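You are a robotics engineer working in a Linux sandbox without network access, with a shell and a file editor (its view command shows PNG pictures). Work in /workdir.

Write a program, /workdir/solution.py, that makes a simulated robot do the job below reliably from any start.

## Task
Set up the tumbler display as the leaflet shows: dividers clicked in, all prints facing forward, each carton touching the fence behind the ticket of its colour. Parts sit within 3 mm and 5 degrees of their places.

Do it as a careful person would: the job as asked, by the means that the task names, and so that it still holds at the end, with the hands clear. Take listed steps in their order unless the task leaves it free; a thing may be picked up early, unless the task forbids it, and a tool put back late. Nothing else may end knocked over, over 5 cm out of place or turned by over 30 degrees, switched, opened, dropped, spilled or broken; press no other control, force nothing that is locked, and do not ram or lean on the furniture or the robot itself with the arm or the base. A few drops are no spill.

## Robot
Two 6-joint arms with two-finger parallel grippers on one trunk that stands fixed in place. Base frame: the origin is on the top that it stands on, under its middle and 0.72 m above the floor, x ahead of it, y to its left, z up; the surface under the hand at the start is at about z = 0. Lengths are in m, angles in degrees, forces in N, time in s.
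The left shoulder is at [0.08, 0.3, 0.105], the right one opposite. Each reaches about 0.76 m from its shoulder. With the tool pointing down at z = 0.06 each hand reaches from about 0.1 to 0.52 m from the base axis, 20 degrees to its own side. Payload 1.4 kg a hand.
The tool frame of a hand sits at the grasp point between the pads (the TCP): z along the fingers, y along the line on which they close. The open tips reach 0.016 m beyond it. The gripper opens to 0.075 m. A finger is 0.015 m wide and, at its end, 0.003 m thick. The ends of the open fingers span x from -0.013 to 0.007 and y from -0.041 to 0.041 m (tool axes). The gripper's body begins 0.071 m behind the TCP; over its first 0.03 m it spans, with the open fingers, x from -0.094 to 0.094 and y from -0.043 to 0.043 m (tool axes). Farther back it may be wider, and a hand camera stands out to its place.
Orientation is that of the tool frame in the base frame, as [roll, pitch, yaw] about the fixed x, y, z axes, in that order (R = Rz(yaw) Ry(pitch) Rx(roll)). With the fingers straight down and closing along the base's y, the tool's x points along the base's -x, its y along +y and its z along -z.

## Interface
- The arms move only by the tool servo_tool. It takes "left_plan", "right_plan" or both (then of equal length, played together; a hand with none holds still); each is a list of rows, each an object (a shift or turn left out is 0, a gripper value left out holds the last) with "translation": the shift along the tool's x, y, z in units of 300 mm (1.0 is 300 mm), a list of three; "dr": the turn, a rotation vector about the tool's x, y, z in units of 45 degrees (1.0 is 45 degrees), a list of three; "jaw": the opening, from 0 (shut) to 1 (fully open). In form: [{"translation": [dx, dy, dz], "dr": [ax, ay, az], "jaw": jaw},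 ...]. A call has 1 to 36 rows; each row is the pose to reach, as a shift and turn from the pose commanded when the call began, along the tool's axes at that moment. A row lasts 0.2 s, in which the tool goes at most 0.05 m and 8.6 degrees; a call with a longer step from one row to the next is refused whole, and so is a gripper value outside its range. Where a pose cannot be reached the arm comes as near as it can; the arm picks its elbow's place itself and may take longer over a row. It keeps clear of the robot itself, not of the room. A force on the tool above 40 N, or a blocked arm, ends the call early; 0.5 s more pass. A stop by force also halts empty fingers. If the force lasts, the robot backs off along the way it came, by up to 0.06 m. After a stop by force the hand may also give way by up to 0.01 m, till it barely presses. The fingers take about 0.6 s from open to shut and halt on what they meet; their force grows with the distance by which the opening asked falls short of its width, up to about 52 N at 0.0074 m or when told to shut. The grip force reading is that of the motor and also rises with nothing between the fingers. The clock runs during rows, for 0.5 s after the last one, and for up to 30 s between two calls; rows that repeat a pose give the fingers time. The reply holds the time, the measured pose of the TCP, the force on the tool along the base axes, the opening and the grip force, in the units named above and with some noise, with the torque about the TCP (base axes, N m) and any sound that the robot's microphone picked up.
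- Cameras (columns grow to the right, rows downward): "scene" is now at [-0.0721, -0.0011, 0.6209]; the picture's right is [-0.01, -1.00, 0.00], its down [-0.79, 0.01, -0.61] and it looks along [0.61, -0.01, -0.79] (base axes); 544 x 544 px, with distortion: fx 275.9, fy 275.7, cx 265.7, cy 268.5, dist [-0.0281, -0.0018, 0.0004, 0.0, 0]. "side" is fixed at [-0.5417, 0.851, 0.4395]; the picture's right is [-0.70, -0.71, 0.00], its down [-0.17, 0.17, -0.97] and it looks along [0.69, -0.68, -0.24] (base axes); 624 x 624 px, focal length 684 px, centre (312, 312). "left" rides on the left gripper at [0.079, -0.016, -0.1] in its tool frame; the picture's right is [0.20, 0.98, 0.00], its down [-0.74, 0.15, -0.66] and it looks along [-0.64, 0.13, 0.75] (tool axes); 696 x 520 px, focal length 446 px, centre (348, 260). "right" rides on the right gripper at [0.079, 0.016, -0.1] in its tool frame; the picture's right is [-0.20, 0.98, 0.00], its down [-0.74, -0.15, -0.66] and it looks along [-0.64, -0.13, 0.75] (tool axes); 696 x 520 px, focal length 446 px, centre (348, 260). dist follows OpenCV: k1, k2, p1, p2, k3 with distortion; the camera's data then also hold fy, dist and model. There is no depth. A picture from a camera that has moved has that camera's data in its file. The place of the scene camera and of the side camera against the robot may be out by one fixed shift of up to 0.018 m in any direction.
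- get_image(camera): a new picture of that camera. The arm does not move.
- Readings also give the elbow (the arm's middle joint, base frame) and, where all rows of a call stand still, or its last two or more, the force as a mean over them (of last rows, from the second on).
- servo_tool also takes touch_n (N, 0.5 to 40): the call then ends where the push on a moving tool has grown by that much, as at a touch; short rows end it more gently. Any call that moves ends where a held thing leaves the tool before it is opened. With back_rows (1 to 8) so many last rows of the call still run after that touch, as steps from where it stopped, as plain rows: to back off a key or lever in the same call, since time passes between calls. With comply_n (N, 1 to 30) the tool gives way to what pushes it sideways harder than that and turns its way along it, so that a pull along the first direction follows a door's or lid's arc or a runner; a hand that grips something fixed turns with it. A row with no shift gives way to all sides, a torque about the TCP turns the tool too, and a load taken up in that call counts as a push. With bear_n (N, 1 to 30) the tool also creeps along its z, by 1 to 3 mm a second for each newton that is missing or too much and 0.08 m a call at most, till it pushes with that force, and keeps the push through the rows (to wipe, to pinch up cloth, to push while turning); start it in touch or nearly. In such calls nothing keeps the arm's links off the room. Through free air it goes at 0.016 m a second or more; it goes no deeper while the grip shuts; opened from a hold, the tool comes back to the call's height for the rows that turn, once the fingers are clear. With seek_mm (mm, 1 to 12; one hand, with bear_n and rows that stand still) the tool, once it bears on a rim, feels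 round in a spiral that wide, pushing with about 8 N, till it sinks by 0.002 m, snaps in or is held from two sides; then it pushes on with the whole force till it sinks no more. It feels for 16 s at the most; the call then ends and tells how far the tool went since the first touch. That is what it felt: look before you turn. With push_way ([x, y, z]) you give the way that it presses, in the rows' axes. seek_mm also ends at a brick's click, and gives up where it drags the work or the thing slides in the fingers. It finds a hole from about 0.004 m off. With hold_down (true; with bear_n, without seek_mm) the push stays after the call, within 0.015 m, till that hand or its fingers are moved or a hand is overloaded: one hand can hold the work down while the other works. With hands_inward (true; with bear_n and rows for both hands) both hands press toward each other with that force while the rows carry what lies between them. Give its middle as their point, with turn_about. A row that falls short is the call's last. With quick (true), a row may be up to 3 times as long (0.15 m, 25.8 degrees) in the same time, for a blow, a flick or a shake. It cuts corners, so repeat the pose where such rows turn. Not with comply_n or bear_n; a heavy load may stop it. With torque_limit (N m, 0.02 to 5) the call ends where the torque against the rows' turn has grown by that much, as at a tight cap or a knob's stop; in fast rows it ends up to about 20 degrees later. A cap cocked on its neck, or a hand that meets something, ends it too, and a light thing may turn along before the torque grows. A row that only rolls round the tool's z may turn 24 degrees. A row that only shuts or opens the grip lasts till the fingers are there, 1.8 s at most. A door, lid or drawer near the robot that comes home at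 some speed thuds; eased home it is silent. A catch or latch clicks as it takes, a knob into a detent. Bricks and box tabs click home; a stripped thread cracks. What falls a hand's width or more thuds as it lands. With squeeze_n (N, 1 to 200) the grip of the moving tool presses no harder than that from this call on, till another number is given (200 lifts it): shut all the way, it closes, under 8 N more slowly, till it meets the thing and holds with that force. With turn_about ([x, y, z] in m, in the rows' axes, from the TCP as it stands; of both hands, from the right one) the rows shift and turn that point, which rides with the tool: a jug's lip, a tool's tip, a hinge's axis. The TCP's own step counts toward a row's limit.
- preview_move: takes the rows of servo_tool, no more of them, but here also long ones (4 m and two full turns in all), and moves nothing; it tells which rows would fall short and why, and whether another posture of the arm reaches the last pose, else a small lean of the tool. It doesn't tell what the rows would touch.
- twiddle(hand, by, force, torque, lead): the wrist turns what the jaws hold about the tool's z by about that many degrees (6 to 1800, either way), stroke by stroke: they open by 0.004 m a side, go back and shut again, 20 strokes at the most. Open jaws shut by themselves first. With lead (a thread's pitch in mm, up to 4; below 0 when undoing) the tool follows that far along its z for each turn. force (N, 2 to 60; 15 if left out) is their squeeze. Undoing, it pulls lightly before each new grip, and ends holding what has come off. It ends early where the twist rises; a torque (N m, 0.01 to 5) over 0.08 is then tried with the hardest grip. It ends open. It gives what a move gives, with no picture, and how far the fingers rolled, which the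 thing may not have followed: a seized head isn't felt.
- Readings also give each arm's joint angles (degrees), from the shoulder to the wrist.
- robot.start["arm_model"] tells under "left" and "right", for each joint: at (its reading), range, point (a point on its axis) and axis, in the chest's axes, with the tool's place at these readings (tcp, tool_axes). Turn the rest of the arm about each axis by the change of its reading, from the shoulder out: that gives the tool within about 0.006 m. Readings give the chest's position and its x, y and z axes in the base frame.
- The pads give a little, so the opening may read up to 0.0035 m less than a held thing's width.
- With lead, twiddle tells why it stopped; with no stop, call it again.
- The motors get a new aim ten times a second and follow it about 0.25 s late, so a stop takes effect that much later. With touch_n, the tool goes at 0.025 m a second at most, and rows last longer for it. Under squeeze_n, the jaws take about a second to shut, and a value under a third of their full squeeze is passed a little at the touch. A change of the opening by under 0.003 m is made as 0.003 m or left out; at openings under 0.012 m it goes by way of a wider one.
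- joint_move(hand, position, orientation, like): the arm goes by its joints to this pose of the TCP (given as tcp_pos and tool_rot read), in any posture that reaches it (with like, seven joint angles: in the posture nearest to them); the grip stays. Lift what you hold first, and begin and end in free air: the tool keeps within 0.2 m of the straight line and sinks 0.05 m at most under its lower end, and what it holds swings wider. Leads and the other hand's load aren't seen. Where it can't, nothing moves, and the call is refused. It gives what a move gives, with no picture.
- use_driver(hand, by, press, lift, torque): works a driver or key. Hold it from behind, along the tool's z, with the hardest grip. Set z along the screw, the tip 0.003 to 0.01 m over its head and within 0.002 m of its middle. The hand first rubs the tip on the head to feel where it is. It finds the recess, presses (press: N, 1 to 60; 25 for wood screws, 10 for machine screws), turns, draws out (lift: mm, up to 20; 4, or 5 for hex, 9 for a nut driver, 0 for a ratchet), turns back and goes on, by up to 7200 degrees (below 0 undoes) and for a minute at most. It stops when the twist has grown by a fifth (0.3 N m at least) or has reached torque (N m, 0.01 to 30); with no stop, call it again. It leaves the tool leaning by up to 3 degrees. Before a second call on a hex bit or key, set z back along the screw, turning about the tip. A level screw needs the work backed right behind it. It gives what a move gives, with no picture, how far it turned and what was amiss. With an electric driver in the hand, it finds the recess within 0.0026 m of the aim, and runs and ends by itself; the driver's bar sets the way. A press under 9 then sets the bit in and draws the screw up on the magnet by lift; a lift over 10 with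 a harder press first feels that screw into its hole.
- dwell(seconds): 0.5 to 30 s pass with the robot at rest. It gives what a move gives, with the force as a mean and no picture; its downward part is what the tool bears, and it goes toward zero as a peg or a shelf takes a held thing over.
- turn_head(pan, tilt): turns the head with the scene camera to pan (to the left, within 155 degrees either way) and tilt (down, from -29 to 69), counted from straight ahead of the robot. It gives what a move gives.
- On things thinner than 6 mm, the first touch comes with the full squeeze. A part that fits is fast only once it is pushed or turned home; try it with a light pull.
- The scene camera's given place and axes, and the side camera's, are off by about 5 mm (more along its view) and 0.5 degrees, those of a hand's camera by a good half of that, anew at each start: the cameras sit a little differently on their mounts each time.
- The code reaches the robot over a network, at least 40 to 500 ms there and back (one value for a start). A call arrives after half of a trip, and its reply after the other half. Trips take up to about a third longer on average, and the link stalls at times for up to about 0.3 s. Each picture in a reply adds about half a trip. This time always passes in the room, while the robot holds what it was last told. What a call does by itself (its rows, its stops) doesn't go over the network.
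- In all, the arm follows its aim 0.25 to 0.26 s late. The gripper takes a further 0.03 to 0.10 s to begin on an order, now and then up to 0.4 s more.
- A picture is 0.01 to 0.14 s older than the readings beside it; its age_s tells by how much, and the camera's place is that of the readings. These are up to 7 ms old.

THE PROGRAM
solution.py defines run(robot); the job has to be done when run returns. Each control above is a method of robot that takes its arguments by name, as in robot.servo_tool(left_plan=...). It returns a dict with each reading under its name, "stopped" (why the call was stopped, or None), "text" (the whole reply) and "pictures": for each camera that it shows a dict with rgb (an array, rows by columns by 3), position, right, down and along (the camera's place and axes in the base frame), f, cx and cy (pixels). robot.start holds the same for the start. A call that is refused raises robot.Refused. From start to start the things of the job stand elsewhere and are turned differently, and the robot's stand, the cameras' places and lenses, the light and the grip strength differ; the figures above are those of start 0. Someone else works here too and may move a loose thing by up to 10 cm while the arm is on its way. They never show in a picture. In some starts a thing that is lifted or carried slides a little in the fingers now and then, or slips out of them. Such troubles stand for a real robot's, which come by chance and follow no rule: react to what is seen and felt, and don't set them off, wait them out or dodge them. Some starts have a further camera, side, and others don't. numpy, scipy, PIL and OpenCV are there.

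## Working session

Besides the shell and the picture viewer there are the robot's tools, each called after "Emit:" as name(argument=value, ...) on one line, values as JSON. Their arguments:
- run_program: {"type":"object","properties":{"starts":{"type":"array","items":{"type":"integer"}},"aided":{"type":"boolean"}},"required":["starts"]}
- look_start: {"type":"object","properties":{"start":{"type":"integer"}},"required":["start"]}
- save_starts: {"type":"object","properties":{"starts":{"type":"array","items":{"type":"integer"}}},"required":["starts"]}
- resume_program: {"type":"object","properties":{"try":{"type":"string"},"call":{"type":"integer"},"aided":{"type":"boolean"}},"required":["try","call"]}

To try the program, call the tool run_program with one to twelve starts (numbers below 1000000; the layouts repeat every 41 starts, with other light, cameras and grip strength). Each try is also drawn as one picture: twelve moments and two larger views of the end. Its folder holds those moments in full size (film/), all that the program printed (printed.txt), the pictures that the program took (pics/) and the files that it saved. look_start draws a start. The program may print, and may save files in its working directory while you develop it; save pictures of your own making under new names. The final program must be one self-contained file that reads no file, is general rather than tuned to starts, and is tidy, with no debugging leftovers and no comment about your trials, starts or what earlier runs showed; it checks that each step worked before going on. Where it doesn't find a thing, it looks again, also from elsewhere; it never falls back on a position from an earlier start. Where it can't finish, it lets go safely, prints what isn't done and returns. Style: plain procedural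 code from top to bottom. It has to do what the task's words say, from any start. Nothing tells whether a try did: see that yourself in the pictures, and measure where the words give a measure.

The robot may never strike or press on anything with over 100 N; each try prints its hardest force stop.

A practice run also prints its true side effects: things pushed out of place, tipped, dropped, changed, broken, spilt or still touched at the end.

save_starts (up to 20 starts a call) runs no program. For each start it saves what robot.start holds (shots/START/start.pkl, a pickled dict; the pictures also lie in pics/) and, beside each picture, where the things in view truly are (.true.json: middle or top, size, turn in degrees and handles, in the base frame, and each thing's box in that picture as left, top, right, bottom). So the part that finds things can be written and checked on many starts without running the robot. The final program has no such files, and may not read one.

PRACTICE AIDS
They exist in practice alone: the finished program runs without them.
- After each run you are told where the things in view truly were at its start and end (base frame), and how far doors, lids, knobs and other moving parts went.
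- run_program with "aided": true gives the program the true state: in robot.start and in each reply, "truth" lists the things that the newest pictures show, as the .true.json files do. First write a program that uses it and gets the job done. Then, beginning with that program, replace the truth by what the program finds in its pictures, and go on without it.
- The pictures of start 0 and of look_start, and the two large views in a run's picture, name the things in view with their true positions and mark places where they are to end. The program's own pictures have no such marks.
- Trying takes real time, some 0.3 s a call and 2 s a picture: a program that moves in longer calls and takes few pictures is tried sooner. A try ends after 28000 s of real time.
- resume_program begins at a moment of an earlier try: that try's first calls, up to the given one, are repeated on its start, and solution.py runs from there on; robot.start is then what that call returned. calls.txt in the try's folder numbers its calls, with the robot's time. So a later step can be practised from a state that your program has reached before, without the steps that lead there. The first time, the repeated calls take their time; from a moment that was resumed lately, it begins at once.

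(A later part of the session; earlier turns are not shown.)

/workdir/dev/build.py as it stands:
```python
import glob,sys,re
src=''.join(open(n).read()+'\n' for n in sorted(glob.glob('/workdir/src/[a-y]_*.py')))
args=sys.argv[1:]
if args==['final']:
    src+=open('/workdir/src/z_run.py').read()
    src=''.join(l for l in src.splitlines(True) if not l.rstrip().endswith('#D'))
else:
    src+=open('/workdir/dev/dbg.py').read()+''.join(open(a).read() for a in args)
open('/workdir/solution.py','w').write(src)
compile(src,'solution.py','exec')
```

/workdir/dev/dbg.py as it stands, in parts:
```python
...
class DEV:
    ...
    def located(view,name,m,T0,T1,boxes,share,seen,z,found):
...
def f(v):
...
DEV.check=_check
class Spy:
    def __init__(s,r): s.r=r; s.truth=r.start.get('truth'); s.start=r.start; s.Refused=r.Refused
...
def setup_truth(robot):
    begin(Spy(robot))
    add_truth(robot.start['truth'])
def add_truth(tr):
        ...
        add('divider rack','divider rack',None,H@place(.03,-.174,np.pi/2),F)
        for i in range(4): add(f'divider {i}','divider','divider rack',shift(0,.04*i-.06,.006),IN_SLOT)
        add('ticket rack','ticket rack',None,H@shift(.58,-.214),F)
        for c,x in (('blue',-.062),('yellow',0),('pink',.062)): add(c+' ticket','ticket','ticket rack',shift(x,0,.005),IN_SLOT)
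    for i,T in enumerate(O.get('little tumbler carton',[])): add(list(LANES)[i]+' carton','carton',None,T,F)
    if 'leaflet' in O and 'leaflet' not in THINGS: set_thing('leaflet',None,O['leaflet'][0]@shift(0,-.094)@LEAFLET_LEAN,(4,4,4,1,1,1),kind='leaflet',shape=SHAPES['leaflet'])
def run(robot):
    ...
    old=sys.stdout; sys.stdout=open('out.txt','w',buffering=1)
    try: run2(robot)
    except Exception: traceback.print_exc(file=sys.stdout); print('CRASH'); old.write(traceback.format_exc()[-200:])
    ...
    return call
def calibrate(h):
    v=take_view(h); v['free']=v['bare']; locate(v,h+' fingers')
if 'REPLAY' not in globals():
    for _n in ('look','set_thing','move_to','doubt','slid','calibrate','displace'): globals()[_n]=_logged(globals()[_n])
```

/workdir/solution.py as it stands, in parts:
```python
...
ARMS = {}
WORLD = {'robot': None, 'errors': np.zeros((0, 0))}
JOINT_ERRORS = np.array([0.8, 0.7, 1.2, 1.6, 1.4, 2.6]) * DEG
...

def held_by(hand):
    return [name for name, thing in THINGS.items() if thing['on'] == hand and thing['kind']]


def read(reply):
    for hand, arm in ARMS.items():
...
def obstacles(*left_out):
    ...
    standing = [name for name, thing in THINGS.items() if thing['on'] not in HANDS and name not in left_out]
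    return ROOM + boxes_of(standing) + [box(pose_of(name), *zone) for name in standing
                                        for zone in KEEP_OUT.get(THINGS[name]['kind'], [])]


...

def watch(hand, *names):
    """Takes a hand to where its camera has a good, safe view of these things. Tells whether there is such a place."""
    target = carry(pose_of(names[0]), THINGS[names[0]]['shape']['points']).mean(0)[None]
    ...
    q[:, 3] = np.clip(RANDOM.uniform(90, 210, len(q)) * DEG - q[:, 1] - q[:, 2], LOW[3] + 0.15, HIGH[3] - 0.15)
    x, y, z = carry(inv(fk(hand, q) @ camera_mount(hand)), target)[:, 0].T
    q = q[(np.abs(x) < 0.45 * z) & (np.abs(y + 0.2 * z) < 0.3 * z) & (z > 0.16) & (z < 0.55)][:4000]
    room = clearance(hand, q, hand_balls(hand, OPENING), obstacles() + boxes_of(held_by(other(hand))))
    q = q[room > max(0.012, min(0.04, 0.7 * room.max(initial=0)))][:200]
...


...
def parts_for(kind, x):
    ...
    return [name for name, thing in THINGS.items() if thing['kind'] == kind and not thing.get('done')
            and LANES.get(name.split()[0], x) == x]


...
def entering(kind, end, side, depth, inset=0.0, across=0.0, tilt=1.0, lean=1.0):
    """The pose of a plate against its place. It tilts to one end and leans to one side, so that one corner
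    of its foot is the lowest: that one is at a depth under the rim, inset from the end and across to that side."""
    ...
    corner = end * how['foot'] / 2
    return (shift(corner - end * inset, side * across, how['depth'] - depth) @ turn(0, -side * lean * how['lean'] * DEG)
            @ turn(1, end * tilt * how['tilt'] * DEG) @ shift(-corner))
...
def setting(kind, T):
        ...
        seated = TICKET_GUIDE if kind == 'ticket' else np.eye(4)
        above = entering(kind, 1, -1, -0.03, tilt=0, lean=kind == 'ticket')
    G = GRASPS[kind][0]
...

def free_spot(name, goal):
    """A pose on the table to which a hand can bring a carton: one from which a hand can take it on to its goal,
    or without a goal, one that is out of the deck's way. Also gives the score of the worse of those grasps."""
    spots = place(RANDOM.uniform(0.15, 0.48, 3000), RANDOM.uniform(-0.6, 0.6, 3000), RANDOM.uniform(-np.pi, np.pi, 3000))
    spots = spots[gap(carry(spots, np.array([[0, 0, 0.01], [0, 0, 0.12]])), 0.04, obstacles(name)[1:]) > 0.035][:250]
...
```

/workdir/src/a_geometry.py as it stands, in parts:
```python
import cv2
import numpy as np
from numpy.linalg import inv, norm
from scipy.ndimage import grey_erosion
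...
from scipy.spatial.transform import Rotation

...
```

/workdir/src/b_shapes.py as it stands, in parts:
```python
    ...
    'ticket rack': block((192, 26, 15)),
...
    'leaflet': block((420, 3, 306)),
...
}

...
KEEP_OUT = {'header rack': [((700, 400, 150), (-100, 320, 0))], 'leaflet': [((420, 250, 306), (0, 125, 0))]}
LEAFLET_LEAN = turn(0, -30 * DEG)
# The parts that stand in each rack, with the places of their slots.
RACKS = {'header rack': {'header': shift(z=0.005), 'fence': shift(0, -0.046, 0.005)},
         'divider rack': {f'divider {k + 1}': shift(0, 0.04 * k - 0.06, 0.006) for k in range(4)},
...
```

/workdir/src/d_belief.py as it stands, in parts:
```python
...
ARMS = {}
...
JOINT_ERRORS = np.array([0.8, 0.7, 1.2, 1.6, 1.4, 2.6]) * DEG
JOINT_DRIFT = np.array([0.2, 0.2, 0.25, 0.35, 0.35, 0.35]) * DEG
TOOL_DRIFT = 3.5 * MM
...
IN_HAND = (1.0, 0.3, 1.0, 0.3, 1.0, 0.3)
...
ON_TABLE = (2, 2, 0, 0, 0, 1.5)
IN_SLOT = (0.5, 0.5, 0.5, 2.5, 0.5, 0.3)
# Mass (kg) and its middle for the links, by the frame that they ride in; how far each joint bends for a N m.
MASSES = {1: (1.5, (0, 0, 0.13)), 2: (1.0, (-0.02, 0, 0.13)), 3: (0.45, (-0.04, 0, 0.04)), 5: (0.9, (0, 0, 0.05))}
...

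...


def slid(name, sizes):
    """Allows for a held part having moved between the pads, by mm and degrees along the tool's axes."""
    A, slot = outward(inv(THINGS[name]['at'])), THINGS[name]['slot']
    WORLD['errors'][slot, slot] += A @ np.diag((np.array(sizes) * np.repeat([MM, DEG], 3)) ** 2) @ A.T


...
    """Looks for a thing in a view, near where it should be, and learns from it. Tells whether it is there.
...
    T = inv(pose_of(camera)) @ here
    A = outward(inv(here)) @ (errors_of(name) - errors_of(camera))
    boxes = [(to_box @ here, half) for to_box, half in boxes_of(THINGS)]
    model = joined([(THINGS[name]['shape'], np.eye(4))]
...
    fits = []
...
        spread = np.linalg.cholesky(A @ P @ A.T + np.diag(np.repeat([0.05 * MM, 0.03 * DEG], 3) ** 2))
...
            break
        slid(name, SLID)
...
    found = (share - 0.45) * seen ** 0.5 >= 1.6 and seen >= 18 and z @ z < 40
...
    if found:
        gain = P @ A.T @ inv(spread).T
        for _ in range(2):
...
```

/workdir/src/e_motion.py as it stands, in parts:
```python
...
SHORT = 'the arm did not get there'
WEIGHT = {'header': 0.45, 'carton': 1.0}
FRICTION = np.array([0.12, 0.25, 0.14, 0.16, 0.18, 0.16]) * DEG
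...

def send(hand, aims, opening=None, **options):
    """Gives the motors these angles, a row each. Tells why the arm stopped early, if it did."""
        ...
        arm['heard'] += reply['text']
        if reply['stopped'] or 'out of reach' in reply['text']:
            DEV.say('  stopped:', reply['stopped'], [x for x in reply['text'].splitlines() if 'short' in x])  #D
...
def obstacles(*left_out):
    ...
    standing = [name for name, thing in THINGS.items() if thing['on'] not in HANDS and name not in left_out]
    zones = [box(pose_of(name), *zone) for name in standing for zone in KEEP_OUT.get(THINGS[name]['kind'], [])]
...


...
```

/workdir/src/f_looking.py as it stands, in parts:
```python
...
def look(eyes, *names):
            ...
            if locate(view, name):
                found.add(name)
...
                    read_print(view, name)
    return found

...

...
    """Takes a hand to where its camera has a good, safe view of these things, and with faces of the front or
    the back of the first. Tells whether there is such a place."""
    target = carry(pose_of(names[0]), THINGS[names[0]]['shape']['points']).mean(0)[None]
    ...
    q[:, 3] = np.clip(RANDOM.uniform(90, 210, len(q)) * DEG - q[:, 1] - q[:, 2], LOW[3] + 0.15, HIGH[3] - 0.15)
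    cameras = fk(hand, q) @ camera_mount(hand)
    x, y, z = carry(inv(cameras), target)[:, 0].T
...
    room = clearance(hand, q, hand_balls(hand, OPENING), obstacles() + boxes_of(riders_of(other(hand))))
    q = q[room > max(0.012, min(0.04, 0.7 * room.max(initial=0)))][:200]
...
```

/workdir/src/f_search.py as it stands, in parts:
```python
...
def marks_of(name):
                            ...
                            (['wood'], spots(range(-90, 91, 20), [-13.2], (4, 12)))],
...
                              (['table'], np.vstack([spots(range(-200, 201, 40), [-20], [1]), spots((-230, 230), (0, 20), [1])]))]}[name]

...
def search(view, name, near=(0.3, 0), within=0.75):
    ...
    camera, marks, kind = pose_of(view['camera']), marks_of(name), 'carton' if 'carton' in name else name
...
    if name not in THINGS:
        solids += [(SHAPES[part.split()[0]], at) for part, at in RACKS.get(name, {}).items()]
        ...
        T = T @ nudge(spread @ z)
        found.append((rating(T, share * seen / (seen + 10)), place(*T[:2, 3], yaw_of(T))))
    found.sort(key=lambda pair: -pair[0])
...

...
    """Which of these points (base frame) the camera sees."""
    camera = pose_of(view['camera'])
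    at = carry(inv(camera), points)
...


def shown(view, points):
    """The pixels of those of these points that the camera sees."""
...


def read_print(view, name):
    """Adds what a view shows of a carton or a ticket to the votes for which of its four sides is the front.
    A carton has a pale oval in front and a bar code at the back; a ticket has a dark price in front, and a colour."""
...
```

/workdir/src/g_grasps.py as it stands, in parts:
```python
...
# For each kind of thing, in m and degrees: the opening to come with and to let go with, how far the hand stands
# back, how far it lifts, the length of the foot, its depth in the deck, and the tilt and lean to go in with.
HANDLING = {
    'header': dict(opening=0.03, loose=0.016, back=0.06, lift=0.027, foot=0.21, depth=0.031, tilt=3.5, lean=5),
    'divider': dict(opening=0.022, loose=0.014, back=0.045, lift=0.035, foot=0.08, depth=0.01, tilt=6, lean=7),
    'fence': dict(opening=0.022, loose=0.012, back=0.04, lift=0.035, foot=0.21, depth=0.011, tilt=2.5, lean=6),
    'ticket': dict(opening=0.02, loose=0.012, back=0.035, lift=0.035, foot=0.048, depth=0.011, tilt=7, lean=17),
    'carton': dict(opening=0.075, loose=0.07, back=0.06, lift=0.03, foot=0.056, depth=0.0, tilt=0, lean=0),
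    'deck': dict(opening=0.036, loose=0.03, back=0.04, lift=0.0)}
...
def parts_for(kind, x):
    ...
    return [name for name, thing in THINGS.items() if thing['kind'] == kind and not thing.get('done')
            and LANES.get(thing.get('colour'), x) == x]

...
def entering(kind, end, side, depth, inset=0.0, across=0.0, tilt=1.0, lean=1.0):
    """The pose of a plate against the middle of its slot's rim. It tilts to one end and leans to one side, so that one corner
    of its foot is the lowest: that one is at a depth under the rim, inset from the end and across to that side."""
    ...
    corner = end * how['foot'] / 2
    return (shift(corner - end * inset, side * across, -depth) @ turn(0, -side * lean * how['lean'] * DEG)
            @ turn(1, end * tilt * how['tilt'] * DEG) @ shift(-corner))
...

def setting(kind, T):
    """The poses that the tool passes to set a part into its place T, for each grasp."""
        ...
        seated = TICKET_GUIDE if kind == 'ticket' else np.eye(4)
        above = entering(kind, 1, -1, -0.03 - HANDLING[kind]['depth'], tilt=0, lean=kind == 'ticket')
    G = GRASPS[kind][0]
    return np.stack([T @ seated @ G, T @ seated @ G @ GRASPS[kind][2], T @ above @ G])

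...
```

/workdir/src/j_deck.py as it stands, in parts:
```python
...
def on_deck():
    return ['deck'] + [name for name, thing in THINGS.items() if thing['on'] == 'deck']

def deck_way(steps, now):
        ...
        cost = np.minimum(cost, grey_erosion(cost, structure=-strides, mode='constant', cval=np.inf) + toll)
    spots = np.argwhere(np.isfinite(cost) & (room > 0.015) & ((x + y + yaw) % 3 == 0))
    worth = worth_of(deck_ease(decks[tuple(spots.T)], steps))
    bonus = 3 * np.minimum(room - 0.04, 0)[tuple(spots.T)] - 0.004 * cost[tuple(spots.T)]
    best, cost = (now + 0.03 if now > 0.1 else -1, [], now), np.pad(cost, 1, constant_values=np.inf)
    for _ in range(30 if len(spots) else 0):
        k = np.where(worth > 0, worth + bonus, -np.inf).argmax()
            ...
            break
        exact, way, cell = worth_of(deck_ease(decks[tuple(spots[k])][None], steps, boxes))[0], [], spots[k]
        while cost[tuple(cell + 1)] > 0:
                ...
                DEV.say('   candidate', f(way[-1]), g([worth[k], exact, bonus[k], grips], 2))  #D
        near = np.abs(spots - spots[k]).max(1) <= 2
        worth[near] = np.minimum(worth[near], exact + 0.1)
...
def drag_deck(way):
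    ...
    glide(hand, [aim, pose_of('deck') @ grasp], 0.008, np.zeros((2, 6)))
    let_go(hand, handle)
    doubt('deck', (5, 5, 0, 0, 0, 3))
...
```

```bash
cd /workdir/dev; python3 - <<'EOF'
from ed import sub
sub('b_shapes.py',"""    'leaflet': block((420, 3, 306)),
""","""    'leaflet stand': shape([((-210, 0, 0), (210, 0, 0))], []),
    'leaflet': block((420, 3, 306)),
    'spot': shape(ring(0, 0, 200, 200, 20) + ring(0, 0, 70, 70, 20), []),
""","""LEAFLET_LEAN = turn(0, -30 * DEG)
""","""LEAFLET_LEAN = turn(0, -30 * DEG)
# The parts that stand in each rack, with the places of their slots.
RACKS = {'header rack': {'header': shift(z=0.005), 'fence': shift(0, -0.046, 0.005)},
         'divider rack': {f'divider {k + 1}': shift(0, 0.04 * k - 0.06, 0.006) for k in range(4)},
         'ticket rack': {f'ticket {k + 1}': shift(0.062 * (k - 1), 0, 0.005) for k in range(3)},
         'leaflet stand': {'leaflet': LEAFLET_LEAN}}
""")
sub('f_search.py',"""# The parts that stand in each rack, with the places of their slots.
RACKS = {'header rack': {'header': shift(z=0.005), 'fence': shift(0, -0.046, 0.005)},
         'divider rack': {f'divider {k + 1}': shift(0, 0.04 * k - 0.06, 0.006) for k in range(4)},
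         'ticket rack': {f'ticket {k + 1}': shift(0.062 * (k - 1), 0, 0.005) for k in range(3)}}
""","","""            'leaflet': [(['white'], carry(LEAFLET_LEAN, spots(range(-200, 201, 50), [-2], range(15, 300, 46)))),
                        (['table'],""","""            'leaflet stand': [(['white'], carry(LEAFLET_LEAN, spots(range(-200, 201, 50), [-2], range(15, 300, 46)))),
                              (['table'],""","""    parts = [(SHAPES[kind], LEAFLET_LEAN if name == 'leaflet' else np.eye(4))]
    riders = [part for part, thing in THINGS.items() if thing['on'] == name]
    solids = parts + [(THINGS[part]['shape'], THINGS[part]['at']) for part in riders]
""","""    riders = riders_of(name)
    solids = [(SHAPES[kind], np.eye(4))] + [(THINGS[part]['shape'], THINGS[part]['at']) for part in riders]
""","place(*T[:2, 3], yaw_of(T)) @ parts[0][1]))","place(*T[:2, 3], yaw_of(T))))",
"""def shown(view, points):
    \"\"\"The pixels of those of these points (base frame) that the camera sees.\"\"\"
    camera = pose_of(view['camera'])
    at = carry(inv(camera), points)
    uv = project(view, at)
    return uv[(at[:, 2] > 0.02) & (at[:, 2] < pixel(view['free'], uv)) & ~hidden(points, camera[:3, 3], boxes_of(THINGS))]
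""","""def visible(view, points):
    \"\"\"Which of these points (base frame) the camera sees.\"\"\"
    camera = pose_of(view['camera'])
    at = carry(inv(camera), points)
    return (at[:, 2] > 0.02) & (at[:, 2] < pixel(view['free'], project(view, at))) & ~hidden(points, camera[:3, 3], boxes_of(THINGS))


def shown(view, points):
    \"\"\"The pixels of those of these points that the camera sees.\"\"\"
    return project(view, carry(inv(pose_of(view['camera'])), points[visible(view, points)]))
""")
s=open('../src/d_belief.py').read()
a=s.index('def locate'); b=s.index('    if found:\n')
s=s[:a]+'''def riders_of(name):
    return [part for part, thing in THINGS.items() if thing['on'] == name and thing['kind']]


def slid(name, sizes):
    """Allows for a held part having moved between the pads, by mm and degrees along the tool's axes."""
    A, slot = outward(inv(THINGS[name]['at'])), THINGS[name]['slot']
    WORLD['errors'][slot, slot] += A @ np.diag((np.array(sizes) * np.repeat([MM, DEG], 3)) ** 2) @ A.T


def locate(view, name, widely=True):
    """Looks for a thing in a view, near where it should be, and learns from it. Tells whether it is there.
    A held part counts as having slid if it fits clearly better that way."""
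    camera, here = view['camera'], pose_of(name)
    T = inv(pose_of(camera)) @ here
    A = outward(inv(here)) @ (errors_of(name) - errors_of(camera))
    boxes = [(to_box @ here, half) for to_box, half in boxes_of(THINGS)]
    model = joined([(THINGS[name]['shape'], np.eye(4))]
                   + [(THINGS[part]['shape'], THINGS[part]['at']) for part in riders_of(name) if name != 'deck'])
    fits = []
    for sliding in (False, True):
        P = WORLD['errors'].copy()
        spread = np.linalg.cholesky(A @ P @ A.T + np.diag(np.repeat([0.05 * MM, 0.03 * DEG], 3) ** 2))
        z, info, share, seen = fit(view, model, T, spread, boxes) if widely else refine(view, model, T, spread, np.zeros(6), boxes)
        fits.append((share - 0.003 * z @ z - sliding * (0.05 + 0.4 / (seen + 1) ** 0.5), P, spread, z, info, share, seen))
        if sliding or THINGS[name]['on'] not in HANDS or not THINGS[name]['kind'] or fits[0][0] > 0.88:
            break
        slid(name, SLID)
    _, P, spread, z, info, share, seen = max(fits, key=lambda f: f[0])
    found = (share - 0.45) * seen ** 0.5 >= 1.6 and seen >= 18 and z @ z < 40
    WORLD['errors'] = fits[0][1]
    DEV.located(view, name + '~' * (P is not fits[0][1]), model, T, T @ nudge(spread @ z), boxes, share, seen, z, found)  #D
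'''+s[b:]
open('../src/d_belief.py','w').write(s)
sub('d_belief.py',"WORLD = {'robot': None, 'errors': np.zeros((0, 0))}","WORLD = {'robot': None, 'errors': np.zeros((0, 0)), 'unknown': []}",
"TOOL_DRIFT = 3.5 * MM\n","""TOOL_DRIFT = 3.5 * MM
# Usual doubts, in mm along and degrees about the three axes.
IN_HAND = (1.0, 0.3, 1.0, 0.3, 1.0, 0.3)
SLID = (8, 0.3, 10, 0.5, 7, 0.5)
ON_TABLE = (2, 2, 0, 0, 0, 1.5)
IN_SLOT = (0.5, 0.5, 0.5, 2.5, 0.5, 0.3)
""")
sub('e_motion.py',"""def held_by(hand):
    return [name for name, thing in THINGS.items() if thing['on'] == hand and thing['kind']]


""","","    return ROOM + boxes_of(standing) + [box(pose_of(name), *zone) for name in standing\n                                        for zone","    zones = [box(pose_of(name), *zone) for name in standing for zone",
"in KEEP_OUT.get(THINGS[name]['kind'], [])]\n","in KEEP_OUT.get(THINGS[name]['kind'], [])]\n    return ROOM + boxes_of(standing) + zones + WORLD['unknown']\n")
sub('f_looking.py',"""                found.add(name)
""","""                found.add(name)
                if 'votes' in THINGS[name]:
                    read_print(view, name)
""","""def watch(hand, *names):
    \"\"\"Takes a hand to where its camera has a good, safe view of these things. Tells whether there is such a place.\"\"\"""",
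"""def watch(hand, *names, faces=False):
    \"\"\"Takes a hand to where its camera has a good, safe view of these things, and with faces of the front or
    the back of the first. Tells whether there is such a place.\"\"\"""",
"""    x, y, z = carry(inv(fk(hand, q) @ camera_mount(hand)), target)[:, 0].T
    q = q[(np.abs(x) < 0.45 * z) & (np.abs(y + 0.2 * z) < 0.3 * z) & (z > 0.16) & (z < 0.55)][:4000]
""","""    cameras = fk(hand, q) @ camera_mount(hand)
    x, y, z = carry(inv(cameras), target)[:, 0].T
    facing = np.abs((cameras[:, :3, 3] - target) @ pose_of(names[0])[:3, 1]) >= 0.5 * z * faces
    q = q[facing & (np.abs(x) < 0.45 * z) & (np.abs(y + 0.2 * z) < 0.3 * z) & (z > 0.16) & (z < 0.55)][:4000]
""")
sub('g_grasps.py',"LANES.get(name.split()[0], x) == x]","LANES.get(thing.get('colour'), x) == x]",
"""    \"\"\"The pose of a plate against its place. It""","""    \"\"\"The pose of a plate against the middle of its slot's rim. It""",
"side * across, how['depth'] - depth)","side * across, -depth)",
"entering(kind, 1, -1, -0.03, tilt=0","entering(kind, 1, -1, -0.03 - HANDLING[kind]['depth'], tilt=0")
EOF
sed -i 's/held_by(/riders_of(/g' ../src/*.py
cat > ../src/l_survey.py <<'EOF'

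# ---------------------------------------------------------------- looking round

CARTONS = [colour + ' carton' for colour in LANES]
# What stands on the table, with its height.
STANDING = {'header rack': 0.2, 'leaflet stand': 0.27, 'deck': 0.04, 'divider rack': 0.07,
            **dict.fromkeys(CARTONS, 0.13), 'ticket rack': 0.05}


def begin(robot):
    """Sets up what is known of the robot itself."""
    WORLD['robot'] = robot
    for hand in HANDS:
        ARMS[hand] = dict(bias=np.zeros(6), slot=new_slot(), lead=np.zeros(6), heard='', away=None,
                          K=make_view(robot.start['pictures'][hand])['K'])
        WORLD['errors'][ARMS[hand]['slot'], ARMS[hand]['slot']] = np.diag(JOINT_ERRORS ** 2)
        set_thing(hand + ' camera', hand, camera_mount(hand), (3, 3, 3, 0.3, 0.3, 0.3))
        set_thing(hand + ' fingers', hand, np.eye(4), [0] * 6, shape=finger_shape(hand, OPENING))
    set_thing('mast', None, np.eye(4), (9, 9, 9, 0, 0, 0))
    set_thing('head', 'mast', make_view(robot.start['pictures']['scene'])['T'], [0] * 6)
    set_thing('scene camera', 'head', np.eye(4), (3, 3, 5, 0.5, 0.5, 0.5))
    read(robot.start)
    for arm in ARMS.values():
        arm['aim'] = arm['seen'] = arm['q']


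def way_up(hand):
    """A way to the parking place that needs no knowledge of the room: the fingertips rise straight up first."""
    start = pose_of(hand)
    heights, tilts = np.meshgrid(np.linspace(0, 0.24 - start[2, 3], 30), np.arange(60) * DEG, indexing='ij')
    q = ik(hand, shift(z=heights) @ start @ turn(1, -tilts))
    way = q[np.arange(30), (np.minimum(slack(q), 3) - tilts).argmax(1)]
    way = np.vstack([true_angles(hand), way[slack(way) > 0]])
    return np.vstack([way, np.linspace(way[-1], PARKED[hand], 60)[1:]])


def calibrate(hand):
    """Finds where a hand's camera sits from how it sees the fingers."""
    view = take_view(hand)
    locate({**view, 'free': view['bare']}, hand + ' fingers')


def missing():
    return [name for name in STANDING if name not in THINGS or THINGS[name].get('lost')]


def find(view, name):
    """Looks for a thing anywhere on the table, or round where it was; a rack comes with its parts."""
    known, kind = name in THINGS, 'carton' if name in CARTONS else name
    T = search(view, name, pose_of(name)[:2, 3], 0.25) if known else search(view, name)
    DEV.say('  find', name, g([x[0] for x in DEV.found[:3]], 2), T is not None and f(T))  #D
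    if T is None:
        return
    set_thing(name, None, T, (50, 50, 0.1, 0.02, 0.02, 10), kind=kind, shape=SHAPES[kind])
    if name in CARTONS:
        THINGS[name].update(colour=name.split()[0], votes=np.zeros(4))
    for part, at in {} if known else RACKS.get(name, {}).items():
        set_thing(part, name, at, IN_SLOT, kind=part.split()[0], shape=SHAPES[part.split()[0]])
        if 'ticket' in part:
            THINGS[part].update(votes=np.zeros(4), paints=np.zeros(3))
    THINGS[name]['lost'] = not locate(view, name, False)
    for part in [name] + riders_of(name):
        if 'votes' in THINGS[part]:
            read_print(view, part)


def nearer_first(point):
    return sorted(HANDS, key=lambda hand: norm(point[:2] - BASE[hand][:2]))


def survey():
    """Finds what is missing: with the head, which turns if need be, and where that can't see, with a free hand."""
    robot, (pan, tilt) = WORLD['robot'], WORLD['robot'].start['head pan, tilt']
    for swing in (0, 30, -30):
        if missing():
            if swing:
                robot.turn_head(pan=pan + swing, tilt=tilt)
            view = take_view('scene')
            for name in missing():
                find(view, name)
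            if swing:
                robot.turn_head(pan=pan, tilt=tilt)
    table, view = spots(range(75, 600, 25), range(-650, 651, 25), [20]), None
    table = table[np.min([norm(table - BASE[hand], axis=1) for hand in HANDS], 0) < 0.55]
    table = table[gap(table[:, None], 0, obstacles(*missing())[1:]) > 0]
    need = np.where(gap(table[:, None], 0, boxes_of(set(missing()) & set(THINGS))) < 0.1, 8.0, 1.0)
    for _ in range(12):
        if set(missing()) <= {'leaflet stand'}:
            break
        need[visible(view or take_view('scene'), table)] *= 0.25
        around = norm(table[:, None] - table, axis=2) < 0.08
        k = (around @ need).argmax()
        need[around[k]] *= 0.4
        set_thing('spot', None, shift(*table[k, :2]), [0] * 6, shape=SHAPES['spot'])
        WORLD['unknown'] = [box(shift(0.65), (1000, 2000, max(STANDING[name] for name in missing()) / MM))]
        for hand in nearer_first(table[k]):
            if not riders_of(hand) and watch(hand, 'spot'):
                view = take_view(hand)
                for name in STANDING:
                    if name not in missing() and THINGS[name]['on'] is None:
                        locate(view, name)
                for name in missing():
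                    find(view, name)
                park(hand)
                break
        WORLD['unknown'] = []
    for name in set(missing()) - {'leaflet stand'}:
        raise Trouble(f'the {name} is nowhere to be seen')


def inspect(name, hands, faces=False):
    """Takes a close look at a thing with the first of these hands that can. Tells whether it was seen."""
    for hand in hands:
        if not riders_of(hand):
            park(other(hand))
            if watch(hand, name, faces=faces):
                base = THINGS[name]['on']
                parts = [part for part in riders_of(base or name) if 'votes' in THINGS[part] and part != name]
                return name in look([hand], *[base] * bool(base), name, *parts)
    return False


def get_to_know():
    """Looks closely at all things of the job, for their exact places, their colours and their fronts."""
    for hand in HANDS:
        inspect('deck', [hand])
    for name in ('divider rack', 'header rack', 'ticket rack'):
        hands = nearer_first(pose_of(name)[:3, 3])
        if not inspect(name, hands, name == 'ticket rack'):
            inspect(name, hands[::-1])
    tickets = list(RACKS['ticket rack'])
    for name in tickets * 2:
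        if not face_front(name) or THINGS[name]['paints'].max() < 0.5:
            inspect(name, nearer_first(pose_of(name)[:3, 3]), True)
    for name, colour in zip(tickets, linear_sum_assignment([-THINGS[name]['paints'] for name in tickets])[1]):
        THINGS[name]['colour'] = list(LANES)[colour]
        DEV.say('  ticket', name, THINGS[name]['colour'], g(THINGS[name]['paints']), g(THINGS[name]['votes'], 2))  #D
EOF
python3 - <<'EOF'
from ed import sub
sub('a_geometry.py','from scipy.spatial','from scipy.optimize import linear_sum_assignment\nfrom scipy.spatial')
EOF
```

```text
(no output)
```

```bash
cd /workdir/dev; cat > ../src/h_parts.py <<'EOF'

# ---------------------------------------------------------------- taking and setting the parts
# The thing 'place' is where the held part is to go: on the deck, or back in its rack.

CARTON_SQUEEZE = 9


def lose(name):
    THINGS[name]['lost'] = True
    raise Trouble(f'the {name} is not where it was')


def close_on(hand, name, chosen, thickness):
    """Comes up to a thing, looking as it goes, and grips it with the chosen grasp. Gives that grasp's pose."""
    kind, base = THINGS[name]['kind'], THINGS[name]['on']
    grasp, _, away = (part[chosen] for part in GRASPS[kind])
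    travel(hand, ik(hand, pose_of(name) @ grasp @ away), HANDLING[kind]['opening'])
    doubt(name, IN_SLOT if base else ON_TABLE)
    for ahead in (0.5, 0):
        if name not in look([hand], *[base] * bool(base), name):
            lose(name)
        ARMS[hand]['away'] = shift(*away[:3, 3] * (1 - ahead))
        if glide(hand, [pose_of(name) @ grasp @ shift(*away[:3, 3] * k) for k in (ahead + 0.4, ahead)]):
            raise Trouble(f'the hand met something on its way to the {name}')
    grip(hand, 0, CARTON_SQUEEZE if kind == 'carton' else 200)
    DEV.say('  gripped', ARMS[hand]['width'], f(inv(pose_of(name) @ grasp) @ pose_of(hand)))  #D
    if not max(EMPTY, thickness - 0.0045) < ARMS[hand]['width'] < thickness + 0.004:
        grip(hand, HANDLING[kind]['opening'])
        lose(name)
    return grasp


def let_go(hand, opening):
    """Opens the fingers and draws the hand back the way it came."""
    grip(hand, opening)
    away, ARMS[hand]['away'] = ARMS[hand]['away'], None
    glide(hand, [pose_of(hand) @ away])


def take(hand, name, chosen):
    """Takes a part with this grasp and lifts it out."""
    kind = THINGS[name]['kind']
    grasp = close_on(hand, name, chosen, SIZE[kind][1] * MM)
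    start = pose_of(name)
    lift = HANDLING[kind]['lift'] + (kind in ('header', 'carton') and THINGS[name]['on'] == 'deck') * 0.02
    x, _, z, _, pitch, _ = twist(inv(grasp) @ inv(start) @ pose_of(hand))
    held = grasp @ shift(x, 0, z) @ turn(1, pitch)
    set_thing(name, hand, inv(held), [0] * 6)
    if glide(hand, [start @ shift(z=lift) @ held]):
        raise Trouble(f'the {name} did not come out')
    slid(name, (2.5, 0.3, 2.5, 0.5, 2, 0.5))
    look([hand], name)


def tool_for(name, T):
    """The tool's pose with a held part at the pose T against its place."""
    return pose_of('place') @ T @ inv(THINGS[name]['at'])


def put(hand, name, stages, end=0, step=0.003):
    """Takes a held part through stages against its place: a pose each, and the force (N)
    with which the middle or an end of its foot is to push there."""
    foot = pose_of('place') @ shift(end * HANDLING[THINGS[name]['kind']]['foot'] / 2)
    return glide(hand, [tool_for(name, T) for T, _ in stages], step, [push(force, foot) for _, force in stages], angle=1.2)


def offset(name, end=0):
    """Where the middle or an end of a part's foot is against its place, and how it is turned."""
    corner = shift(end * HANDLING[THINGS[name]['kind']]['foot'] / 2)
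    return twist(inv(pose_of('place') @ corner) @ pose_of(name) @ corner)


def measure(eyes, name, end=0):
    """Looks at a part and at what it is to go into, and gives its offset."""
    base = THINGS['place']['on']
    if THINGS[name]['on'] in HANDS:
        slid(name, IN_HAND)
    found = look(eyes, base, name)
    for thing in (base, name):
        if thing not in found and thing not in look({*eyes, 'scene'}, thing):
            lose(thing)
    DEV.say('  offset', f(offset(name, end)), 'sd', f(np.sqrt(np.diag(doubt_between(name, base, pose_of(name))))), [ARMS[h]['force'] for h in HANDS if riders_of(h)])  #D
    DEV.check(name)  #D
    return offset(name, end)


def hover(hand, name, T):
    """Brings a held part to a pose against its place and the other hand to where it sees that.
    Gives the cameras to look with."""
    travel(hand, ik(hand, tool_for(name, T)))
    watching = watch(other(hand), name, THINGS['place']['on'])
    return [other(hand)] * watching + [hand] + ['scene'] * (name == 'header' or not watching)


def release(hand, name, eyes):
    """Lets a part go in its place and checks that it sits there."""
    kind = THINGS[name]['kind']
    let_go(hand, HANDLING[kind]['loose'])
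    doubt(name, ON_TABLE if kind == 'carton' else IN_SLOT)
    miss = measure(eyes, name) / np.repeat([MM, DEG], 3)
    park(other(hand))
    if kind == 'fence' and miss[3] * THINGS['place']['at'][1, 1] < 0:
        miss[3] = 0
    if (np.abs(miss) > HANDLING[kind]['within']).any():
        raise Trouble(f'the {name} does not sit right')


def find_slot(hand, name):
    """Lowers one corner of a held plate into its slot, where it feels for the side and then for the end.
    Gives the cameras that watch, that end, and the plate's poses for a depth as by entering()."""
    kind, goal, rim = THINGS[name]['kind'], THINGS['place']['at'], THINGS['place']['depth']
    ways = [(end, side) for end in (-1, 1) for side in (-1, 1) if kind != 'ticket' or side < 0]
    q = ik(hand, np.array([[tool_for(name, shift(z=rim) @ entering(kind, *way, depth)) for way in ways] for depth in (-0.02, 0.005)]))
    room = np.minimum(clearance(hand, q, hand_balls(hand, 0.004), obstacles()) / MM, slack(q)).min(0)
    liking = np.sign(inv(THINGS[name]['at'])[0, 3]) + 2 * goal[1, 0]
    end, side = ways[(np.minimum(room, 12) + [liking * end for end, _ in ways]).argmax()]
    DEV.say('  ways', g(room), end, side)  #D

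    def stage(depth, *rest, **more):
        return shift(z=rim) @ entering(kind, end, side, depth, *rest, **more)

    eyes = hover(hand, name, stage(-0.03, 0.005, -0.003))
    measure(eyes, name, end)
    deep = HANDLING[kind]['deep']
    for back, inset, force in ((0.002, 0.005, 2.5), (0.0035, 0.003, 3.5), (0.002, 0.007, 5), (0.005, 0.004, 4)):
        inset -= 0.002 * (end * goal[1, 0] < -0.5)
        glide(hand, [tool_for(name, stage(-0.006, inset, -back))], 0.005)
        measure(eyes, name, end)
        put(hand, name, [(stage(-0.005, inset, -back), (0, 0, 0)), (stage(0.001, inset, -back), (0, 0, -0.6 * force)),
                         (stage(0.001, inset, 0.002), (0, side * force, -0.6 * force)),
                         (stage(deep, inset, 0), (0, 0, -0.6 * force)), (stage(deep, -0.001), (end * 2, 0, -1.5))], end)
        if measure(eyes, name, end)[2] < rim - deep / 2:
            return eyes, end, stage
    raise Trouble(f'the {name} does not find its slot')


def insert(hand, name):
    """Sets a held plate into its slot and presses it home; a divider must click. The fence is left with its foot
    against the front of the slot, so that the cartons will stand it upright."""
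    kind, base = THINGS[name]['kind'], THINGS['place']['on']
    ARMS[hand]['heard'] = ''
    eyes, end, stage = find_slot(hand, name)
    put(hand, name, [(T, (end * 2, 0, -1.5)) for T in (stage(0.006, -0.001), stage(0.006, -0.001, lean=0),
                                                       stage(0.008, -0.001, tilt=0, lean=0))] + [(np.eye(4), (0, 0, -2))], end)
    measure(eyes, name)
    clicks, before = kind == 'divider' and base == 'deck', 2
    for force in (12, 18, 24, 30, 35) if clicks else (5, 10, 15):
        put(hand, name, [(np.eye(4), (0, 0, -before)), (np.eye(4), (0, 0, -force))])
        DEV.say('  press', force, f(offset(name)), ARMS[hand]['force'], [x for x in ARMS[hand]['heard'].splitlines() if 'heard' in x])  #D
        before, home = force, 'snap' in ARMS[hand]['heard'] if clicks else measure(eyes, name)[2] < 0.002
        if home:
            break
    rest = turn(0, -3.5 * DEG * THINGS['place']['at'][1, 1] * (kind == 'fence'))
    put(hand, name, [(np.eye(4), (0, 0, -before)), (rest, (0, 0, -1)), (rest, (0, 0, 0))], step=0.006)
    if not home:
        raise Trouble(f'the {name} does not go home')
    set_thing(name, base, THINGS['place']['at'], (1, 0.5, 2, 2.5, 1, 0.3))
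    release(hand, name, eyes)


def insert_ticket(hand, name):
    """Puts a ticket's foot into its slot, then nudges it with the opened fingers until it has dropped home
    and stands upright in the slot's play."""
    base, goal = THINGS['place']['on'], THINGS['place']['at']
    eyes, end, stage = find_slot(hand, name)
    put(hand, name, [(stage(0.004, -0.001), (end * 2, 0, -1.5)), (stage(0.004, -0.0005, tilt=0), (end, 0, -1.5))], end)
    measure(eyes, name)
    guide, y = TICKET_GUIDE @ inv(THINGS[name]['at']), 0.0
    glide(hand, [pose_of(hand)])
    move_to(name, base, [0] * 6)
    grip(hand, 0.008)
    for _ in range(3):
        glide(hand, [pose_of('place') @ shift(y=y + swing) @ guide for swing in (0.002, -0.002, 0.001, 0)], 0.002, opening=0.011)
        for _ in range(5):
            set_thing(name, base, goal, (0.7, 0.5, 3, 5, 1.5, 0.3))
            miss = measure(eyes, name)
            if abs(miss[3]) < 3 * DEG or abs(y) > 0.008:
                break
            y += 0.002 * np.sign(miss[3])
            glide(hand, [pose_of('place') @ shift(y=y) @ guide], 0.002)
        grip(hand, 0.016)
        glide(hand, [shift(z=0.028) @ pose_of('place') @ shift(y=y) @ guide], 0.004)
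        set_thing(name, base, goal, (0.7, 0.5, 3, 5, 1.5, 0.3))
        miss = measure(eyes, name)
        if miss[2] < 0.0025 and abs(miss[3]) < 3.5 * DEG:
            break
        glide(hand, [pose_of('place') @ shift(y=y) @ guide], 0.004)
    ARMS[hand]['away'] = shift(z=-0.015)
    release(hand, name, eyes)
EOF
cat > ../src/i_cartons.py <<'EOF'

# ---------------------------------------------------------------- the cartons


def free_spot(name, goal):
    """A pose on the table to which a hand can bring a carton: one from which a hand can take it on to its goal,
    or without a goal, one that is out of the deck's way. Also gives the score of the worse of those grasps."""
    places = place(RANDOM.uniform(0.15, 0.48, 3000), RANDOM.uniform(-0.6, 0.6, 3000), RANDOM.uniform(-np.pi, np.pi, 3000))
    places = places[gap(carry(places, spots([0], [0], (10, 120))), 0.04, obstacles(name)[1:]) > 0.035]
    view, round_it = take_view('scene'), carry(places, spots((-55, 0, 55), (-55, 0, 55), [1]))
    seen = visible(view, round_it.reshape(-1, 3)).reshape(-1, 9)
    bare = pixel(painted(view, ['table', 'wood']), project(view, carry(inv(pose_of(view['camera'])), round_it)))
    places = places[(seen & ~bare).sum(1) < 2][:250]
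    first = grasp_scores(name, pose_of(name)[None], places).max((0, 2))
    second = first if goal is None else np.maximum(grasp_scores(name, places, goal[None]).max((0, 2)), -3)
    far = norm(places[:, :2, 3] - pose_of('deck')[:2, 3], axis=1)
    k = (first + second + (8 * np.minimum(far, 0.45) if goal is None else -far)).argmax()
    return places[k], min(first[k], second[k])


def set_down(hand, name, spot):
    """Stands a held carton on a spot of the table."""
    travel(hand, ik(hand, spot @ shift(z=0.035) @ inv(THINGS[name]['at'])))
    slid(name, IN_HAND)
    look([hand, 'scene'], name)
    glide(hand, [spot @ shift(z=z) @ inv(THINGS[name]['at']) for z in (0.03, 0.004, -0.004)], 0.004)
    DEV.say('  set', f(inv(spot) @ pose_of(name)), ARMS[hand]['force'])  #D
    glide(hand, [pose_of(hand)])
    here = pose_of(name)
    set_thing(name, None, place(*here[:2, 3], yaw_of(here)), (4, 4, 0.1, 0, 0, 3))
    let_go(hand, HANDLING['carton']['loose'])
    if not look([hand, 'scene'], name):
        lose(name)


def move_carton(name, spot):
    _, hand, grasp, _ = best_grasp(name, spot[None])
    DEV.say('TURN', name, hand, f(spot))  #D
    park(other(hand))
    take(hand, name, grasp)
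    set_down(hand, name, spot)


def shelve(hand, name):
    """Lowers a held carton into its lane and slides it up to the fence."""
    eyes = hover(hand, name, shift(0, 0.008, 0.075))
    measure(eyes, name)
    if THINGS[name]['votes'].argmax():
        raise Trouble(f'the {name} faces the wrong way')
    for height in (0.052, 0.005):
        glide(hand, [tool_for(name, shift(0, 0.008, z)) for z in (height + 0.005, height)], 0.005)
        measure(eyes, name)
    for force in (1.5, 2.5, 3.5):
        put(hand, name, [(shift(0, 0.006, 0.004), (0, 0, 0)), (shift(0, 0.003, 0.001), (0, 0, 0)),
                         (shift(0, -0.001, 0.001), (0, -force, 0)), (shift(0, -0.001, 0), (0, -force, -1)),
                         (np.eye(4), (0, 0, -1))], step=0.0015)
        if (np.abs(measure(eyes, name)[:3]) < (0.002, 0.0012, 0.003)).all():
            break
    set_thing(name, 'deck', THINGS['place']['at'], (2, 2, 0.5, 0.5, 0.5, 2))
    release(hand, name, eyes)

EOF
python3 - <<'EOF'
from ed import sub
sub('g_grasps.py',"""# back, how far it lifts, the length of the foot, its depth in the deck, and the tilt and lean to go in with.
""","""# back, how far it lifts, the length of the foot, its depth in the deck, the tilt and lean to go in with and how
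# deep, and by how many mm and degrees it may seem off its place in the end.
""","tilt=3.5, lean=5),","tilt=3.5, lean=5,\n                   deep=0.006, within=(3, 3, 3, 5, 2, 3)),",
"tilt=6, lean=7),","tilt=6, lean=7,\n                    deep=0.006, within=(4, 4, 5, 7, 5, 5)),",
"tilt=2.5, lean=6),","tilt=2.5, lean=6,\n                  deep=0.006, within=(3, 3, 3, 4, 2, 3)),",
"tilt=7, lean=17),","tilt=7, lean=17,\n                   deep=0.004, within=(3, 3, 3, 7, 5, 5)),",
"depth=0.0, tilt=0, lean=0),","depth=0.0, within=(3, 2, 3, 5, 5, 4)),")
sub('e_motion.py',"WEIGHT = {","EMPTY = 0.0012\nWEIGHT = {","""        if reply['stopped'] or""","""        check_grips()
        if reply['stopped'] or""","""def send(""","""def check_grips():
    \"\"\"Notes a part that has left the fingers as lost somewhere under them.\"\"\"
    for hand in HANDS:
        for name in riders_of(hand):
            if ARMS[hand]['width'] < max(EMPTY, SIZE[THINGS[name]['kind']][1] * MM - 0.008):
                here = pose_of(name)
                set_thing(name, None, place(*here[:2, 3], yaw_of(here)), ON_TABLE, lost=True)
                raise Trouble(f'the {name} slipped out of the fingers')


def send(""")
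sub('j_deck.py',"let_go(hand, handle)","let_go(hand, HANDLING[handle]['loose'])",
"return ['deck'] + [name for name, thing in THINGS.items() if thing['on'] == 'deck']","return ['deck'] + riders_of('deck')",
"spots = np.argwhere","cells = np.argwhere","decks[tuple(spots.T)], steps","decks[tuple(cells.T)], steps","[tuple(spots.T)] - 0.004 * cost[tuple(spots.T)]","[tuple(cells.T)] - 0.004 * cost[tuple(cells.T)]",
"len(spots)","len(cells)","decks[tuple(spots[k])][None], steps, boxes))[0], [], spots[k]","decks[tuple(cells[k])][None], steps, boxes))[0], [], cells[k]","np.abs(spots - spots[k])","np.abs(cells - cells[k])")
sub('l_survey.py',"""                for name in STANDING:
                    if name not in missing() and THINGS[name]['on'] is None:
                        locate(view, name)
""","""                for name in sorted(set(STANDING) & set(THINGS), key=lambda name: name in missing()):
                    if THINGS[name]['on'] is None and locate(view, name):
                        THINGS[name]['lost'] = False
""","return [name for name in STANDING if name not in THINGS or THINGS[name].get('lost')]",
"return [name for name in STANDING if name not in THINGS or THINGS[name].get('lost') and THINGS[name]['on'] is None]")
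EOF
git -C /workdir status >/dev/null 2>&1 || echo nogit
mv ../src/k_steps.py ../src/m_steps.py; cat > ../src/m_steps.py <<'EOF'

# ---------------------------------------------------------------- the steps


def held():
    """The hands that hold a part, each with that part."""
    return [(hand, name) for hand in HANDS for name in riders_of(hand)]


def ease_of_held(hand, name, places):
    """How easily a held part gets to each of these places with the grip that the hand has on it."""
    kind, grasp = THINGS[name]['kind'], (inv(THINGS[name]['at'])[None], 0, ARMS[hand]['away'][None])
    return ease(hand, setting(kind, places[:, None], grasp), HANDLING[kind]['loose'], obstacles())[:, 0]


def set_in(hand, name, base, goal, depth):
    set_thing('place', base, goal, [0] * 6, depth=depth)
    park(other(hand))
    {'carton': shelve, 'ticket': insert_ticket}.get(THINGS[name]['kind'], insert)(hand, name)


def put_back(hand, name):
    """Puts a held part back: a carton on the table, a plate in its rack."""
    DEV.say('PUT BACK', name)  #D
    for rack, slots in RACKS.items():
        if name in slots:
            return set_in(hand, name, rack, slots[name], SHAPES[rack]['blocks'][0][0][2] * MM - slots[name][2, 3])
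    places = free_places(name)
    return set_down(hand, name, places[ease_of_held(hand, name, places).argmax()])


def fetch(kind, x):
    """Takes a part for a step. A carton that no grasp brings straight to its place is turned on the table first."""
    goals = homes(kind, x)
    for name in parts_for(kind, x) * 3 * (kind == 'carton'):
        if not face_front(name):
            inspect(name, nearer_first(pose_of(name)[:3, 3]), True)
    for turns in range(4):
        plans = {name: best_grasp(name, pose_of('deck') @ goals) for name in parts_for(kind, x)}
        name = max(plans, key=lambda name: plans[name][0] + 9 * (THINGS[name]['on'] == 'deck'))
        score, hand, chosen, _ = plans[name]
        if kind != 'carton' or score > 0.5 or turns == 3:
            break
        spot, better = free_spot(name, pose_of('deck') @ goals[0])
        if better <= score + 0.2:
            break
        move_carton(name, spot)
    DEV.say('PLAN', name, x, score, hand, f(GRASPS[kind][0][chosen]))  #D
    if score < -1:
        raise Trouble(f'no hand can bring the {name} to its place')
    park(other(hand))
    take(hand, name, chosen)


def check_table():
    """Looks whether the loose things still stand where they were, and finds them again if they don't."""
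    view = take_view('scene')
    for name in ['deck', 'leaflet stand'] + CARTONS:
        if name in THINGS and THINGS[name]['on'] is None and not locate(view, name):
            THINGS[name]['lost'] |= visible(view, carry(pose_of(name), marks_of(name)[0][1])).mean() > 0.5
    survey()


def do_step(steps):
    """Does the first of these steps of the leaflet."""
    kind, x = steps[0]
    goals = homes(kind, x)
    check_table()
    for hand, name in held():
        if kind == 'carton':
            face_front(name)
        if name not in parts_for(kind, x) or ease_of_held(hand, name, pose_of('deck') @ goals).max() <= 0:
            put_back(hand, name)
    if not held():
        arrange(steps)
        fetch(kind, x)
    hand, name = held()[0]
    set_in(hand, name, 'deck', goals[ease_of_held(hand, name, pose_of('deck') @ goals).argmax()], HANDLING[kind]['depth'])
    THINGS[name]['done'] = True
    DEV.say('DONE', name, f(offset(name)))  #D


def get_clear(hand):
    """Takes a hand away from where it was working, with what it holds, and parks it."""
    arm = ARMS[hand]
    arm['aim'] = arm['q']
    with suppress(Trouble):
        for name in riders_of(hand):
            glide(hand, [shift(z=max(0.005, 0.06 - pose_of(name)[2, 3])) @ pose_of(hand)])
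        if not riders_of(hand) and arm['away'] is not None:
            let_go(hand, min(OPENING, arm['width'] + 0.015))
    park(hand)


def recover():
    """Gets the hands clear after something went wrong, and finds again what is lost."""
    WORLD['unknown'] = []
    for hand in sorted(HANDS, key=lambda hand: ARMS[hand]['away'] is not None):
        get_clear(hand)
    check_table()
    for name in [name for name, thing in THINGS.items() if thing.get('lost') and name not in missing()]:
        doubt(name, (3, 1, 5, 5, 3, 1))
        for hands in (nearer_first(pose_of(name)[:3, 3]), nearer_first(pose_of(name)[:3, 3])[::-1]):
            if THINGS[name]['lost'] and inspect(name, hands):
                THINGS[name]['lost'] = False


def persist(action, *arguments):
    """Does something, and after trouble tries it again."""
    for attempt in range(6):
        try:
            if attempt:
                recover()
            return action(*arguments)
        except (Trouble, WORLD['robot'].Refused) as trouble:
            print('Trouble:', trouble)
            last = trouble
    raise Trouble(last)
EOF
cat > ../src/z_run.py <<'EOF'

def run(robot):
    begin(robot)
    steps = list(STEPS)
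    with suppress(Trouble):
        for hand in HANDS:
            drive(hand, way_up(hand), 0.025, 7)
            calibrate(hand)
        persist(get_to_know)
        while steps:
            persist(do_step, steps)
            steps.pop(0)
    for hand, name in held():
        with suppress(Trouble):
            persist(put_back, hand, name)
    for hand in HANDS:
        with suppress(Trouble):
            get_clear(hand)
    print('Not done: ' + ', '.join(f'the {kind} at {x} mm' for kind, x in steps) if steps else 'The display is set up.')
EOF
python3 - <<'EOF'
from ed import sub
sub('a_geometry.py','import cv2\n','from contextlib import suppress\n\nimport cv2\n')
sub('g_grasps.py','def setting(kind, T):','def setting(kind, T, grasps=None):',"""    G = GRASPS[kind][0]
    return np.stack([T @ seated @ G, T @ seated @ G @ GRASPS[kind][2], T @ above @ G])""","""    G, _, away = grasps or GRASPS[kind]
    return np.stack([T @ seated @ G, T @ seated @ G @ away, T @ above @ G])""")
sub('i_cartons.py',"""def free_spot(name, goal):
    \"\"\"A pose on the table to which a hand can bring a carton: one from which a hand can take it on to its goal,
    or without a goal, one that is out of the deck's way. Also gives the score of the worse of those grasps.\"\"\"
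""","""def free_places(name):
    \"\"\"Poses for a carton on the bare table, clear of all else.\"\"\"
""","""    places = places[(seen & ~bare).sum(1) < 2][:250]
""","""    return places[(seen & ~bare).sum(1) < 2][:250]


def free_spot(name, goal):
    \"\"\"A pose on the table to which a hand can bring a carton: one from which a hand can take it on to its goal,
    or without a goal, one that is out of the deck's way. Also gives the score of the worse of those grasps.\"\"\"
    places = free_places(name)
""")
sub('l_survey.py',"""    for hand in HANDS:
        inspect('deck', [hand])""","""    survey()
    for hand in HANDS:
        inspect('deck', [hand])""","""    for name in set(missing()) - {'leaflet stand'}:
""","""    if 'leaflet stand' in THINGS:
        THINGS['leaflet stand']['lost'] = False
    for name in set(missing()) - {'leaflet stand'}:
""")
s=open('build.py').read()
open('build.py','w').write('''import glob,sys,re
src=''.join(open(n).read()+'\\n' for n in sorted(glob.glob('/workdir/src/[a-z]_*.py')))
args=sys.argv[1:]
if args==['final']:
    src=''.join(l for l in src.splitlines(True) if not l.rstrip().endswith('#D'))
    src=re.sub(r'\\n+(# -----)',r'\\n\\n\\n\\1',src); src=re.sub(r'\\n{2,}(def |class )',r'\\n\\n\\n\\1',src).rstrip()+'\\n'
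else:
    src+='\\nrun2=run\\n'+open('/workdir/dev/dbg.py').read()+''.join(open(a).read() for a in args)
open('/workdir/solution.py','w').write(src)
compile(src,'solution.py','exec')
''')
sub('./dbg.py',"""def calibrate(h):
    v=take_view(h); v['free']=v['bare']; locate(v,h+' fingers')
""","","try: run2(robot)","try: run2(Spy(robot)); DEV.end()","begin(Spy(robot))","begin(robot if isinstance(robot,Spy) else Spy(robot))",
"'calibrate','displace')","'calibrate','displace','take_view_')[:0]",
"""add(c+' ticket','ticket','ticket rack',shift(x,0,.005),IN_SLOT)""","""add(f'ticket {round(x/.062)+2}','ticket','ticket rack',shift(x,0,.005),IN_SLOT); THINGS[f'ticket {round(x/.062)+2}']['colour']=c""",
"""add(f'divider {i}'""","""add(f'divider {i+1}'""",
"""add(list(LANES)[i]+' carton','carton',None,T,F)""","""add(list(LANES)[i]+' carton','carton',None,T,F); THINGS[list(LANES)[i]+' carton'].update(colour=list(LANES)[i],votes=np.array([1.,0,0,0]))""",
"class Spy:","""def _end():
    tr=WORLD['robot'].get_image(camera='scene').get('truth') or []
    D=[place(*x['centre'][:2],x['yaw']*DEG) for x in tr if 'deck' in x['name']]
    for x in tr if D else []: print('END',x['name'],f((inv(D[0])@_true(x))[:3,3]),'tilt',x['tilt'],'yaw',round(np.degrees(yaw_of(inv(D[0])@_true(x)))))
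DEV.end=_end
class Spy:""")
EOF
python3 build.py && python3 -m pyflakes ../solution.py 2>&1 | head
```

```text
nogit
python3.13: No module named pyflakes
```

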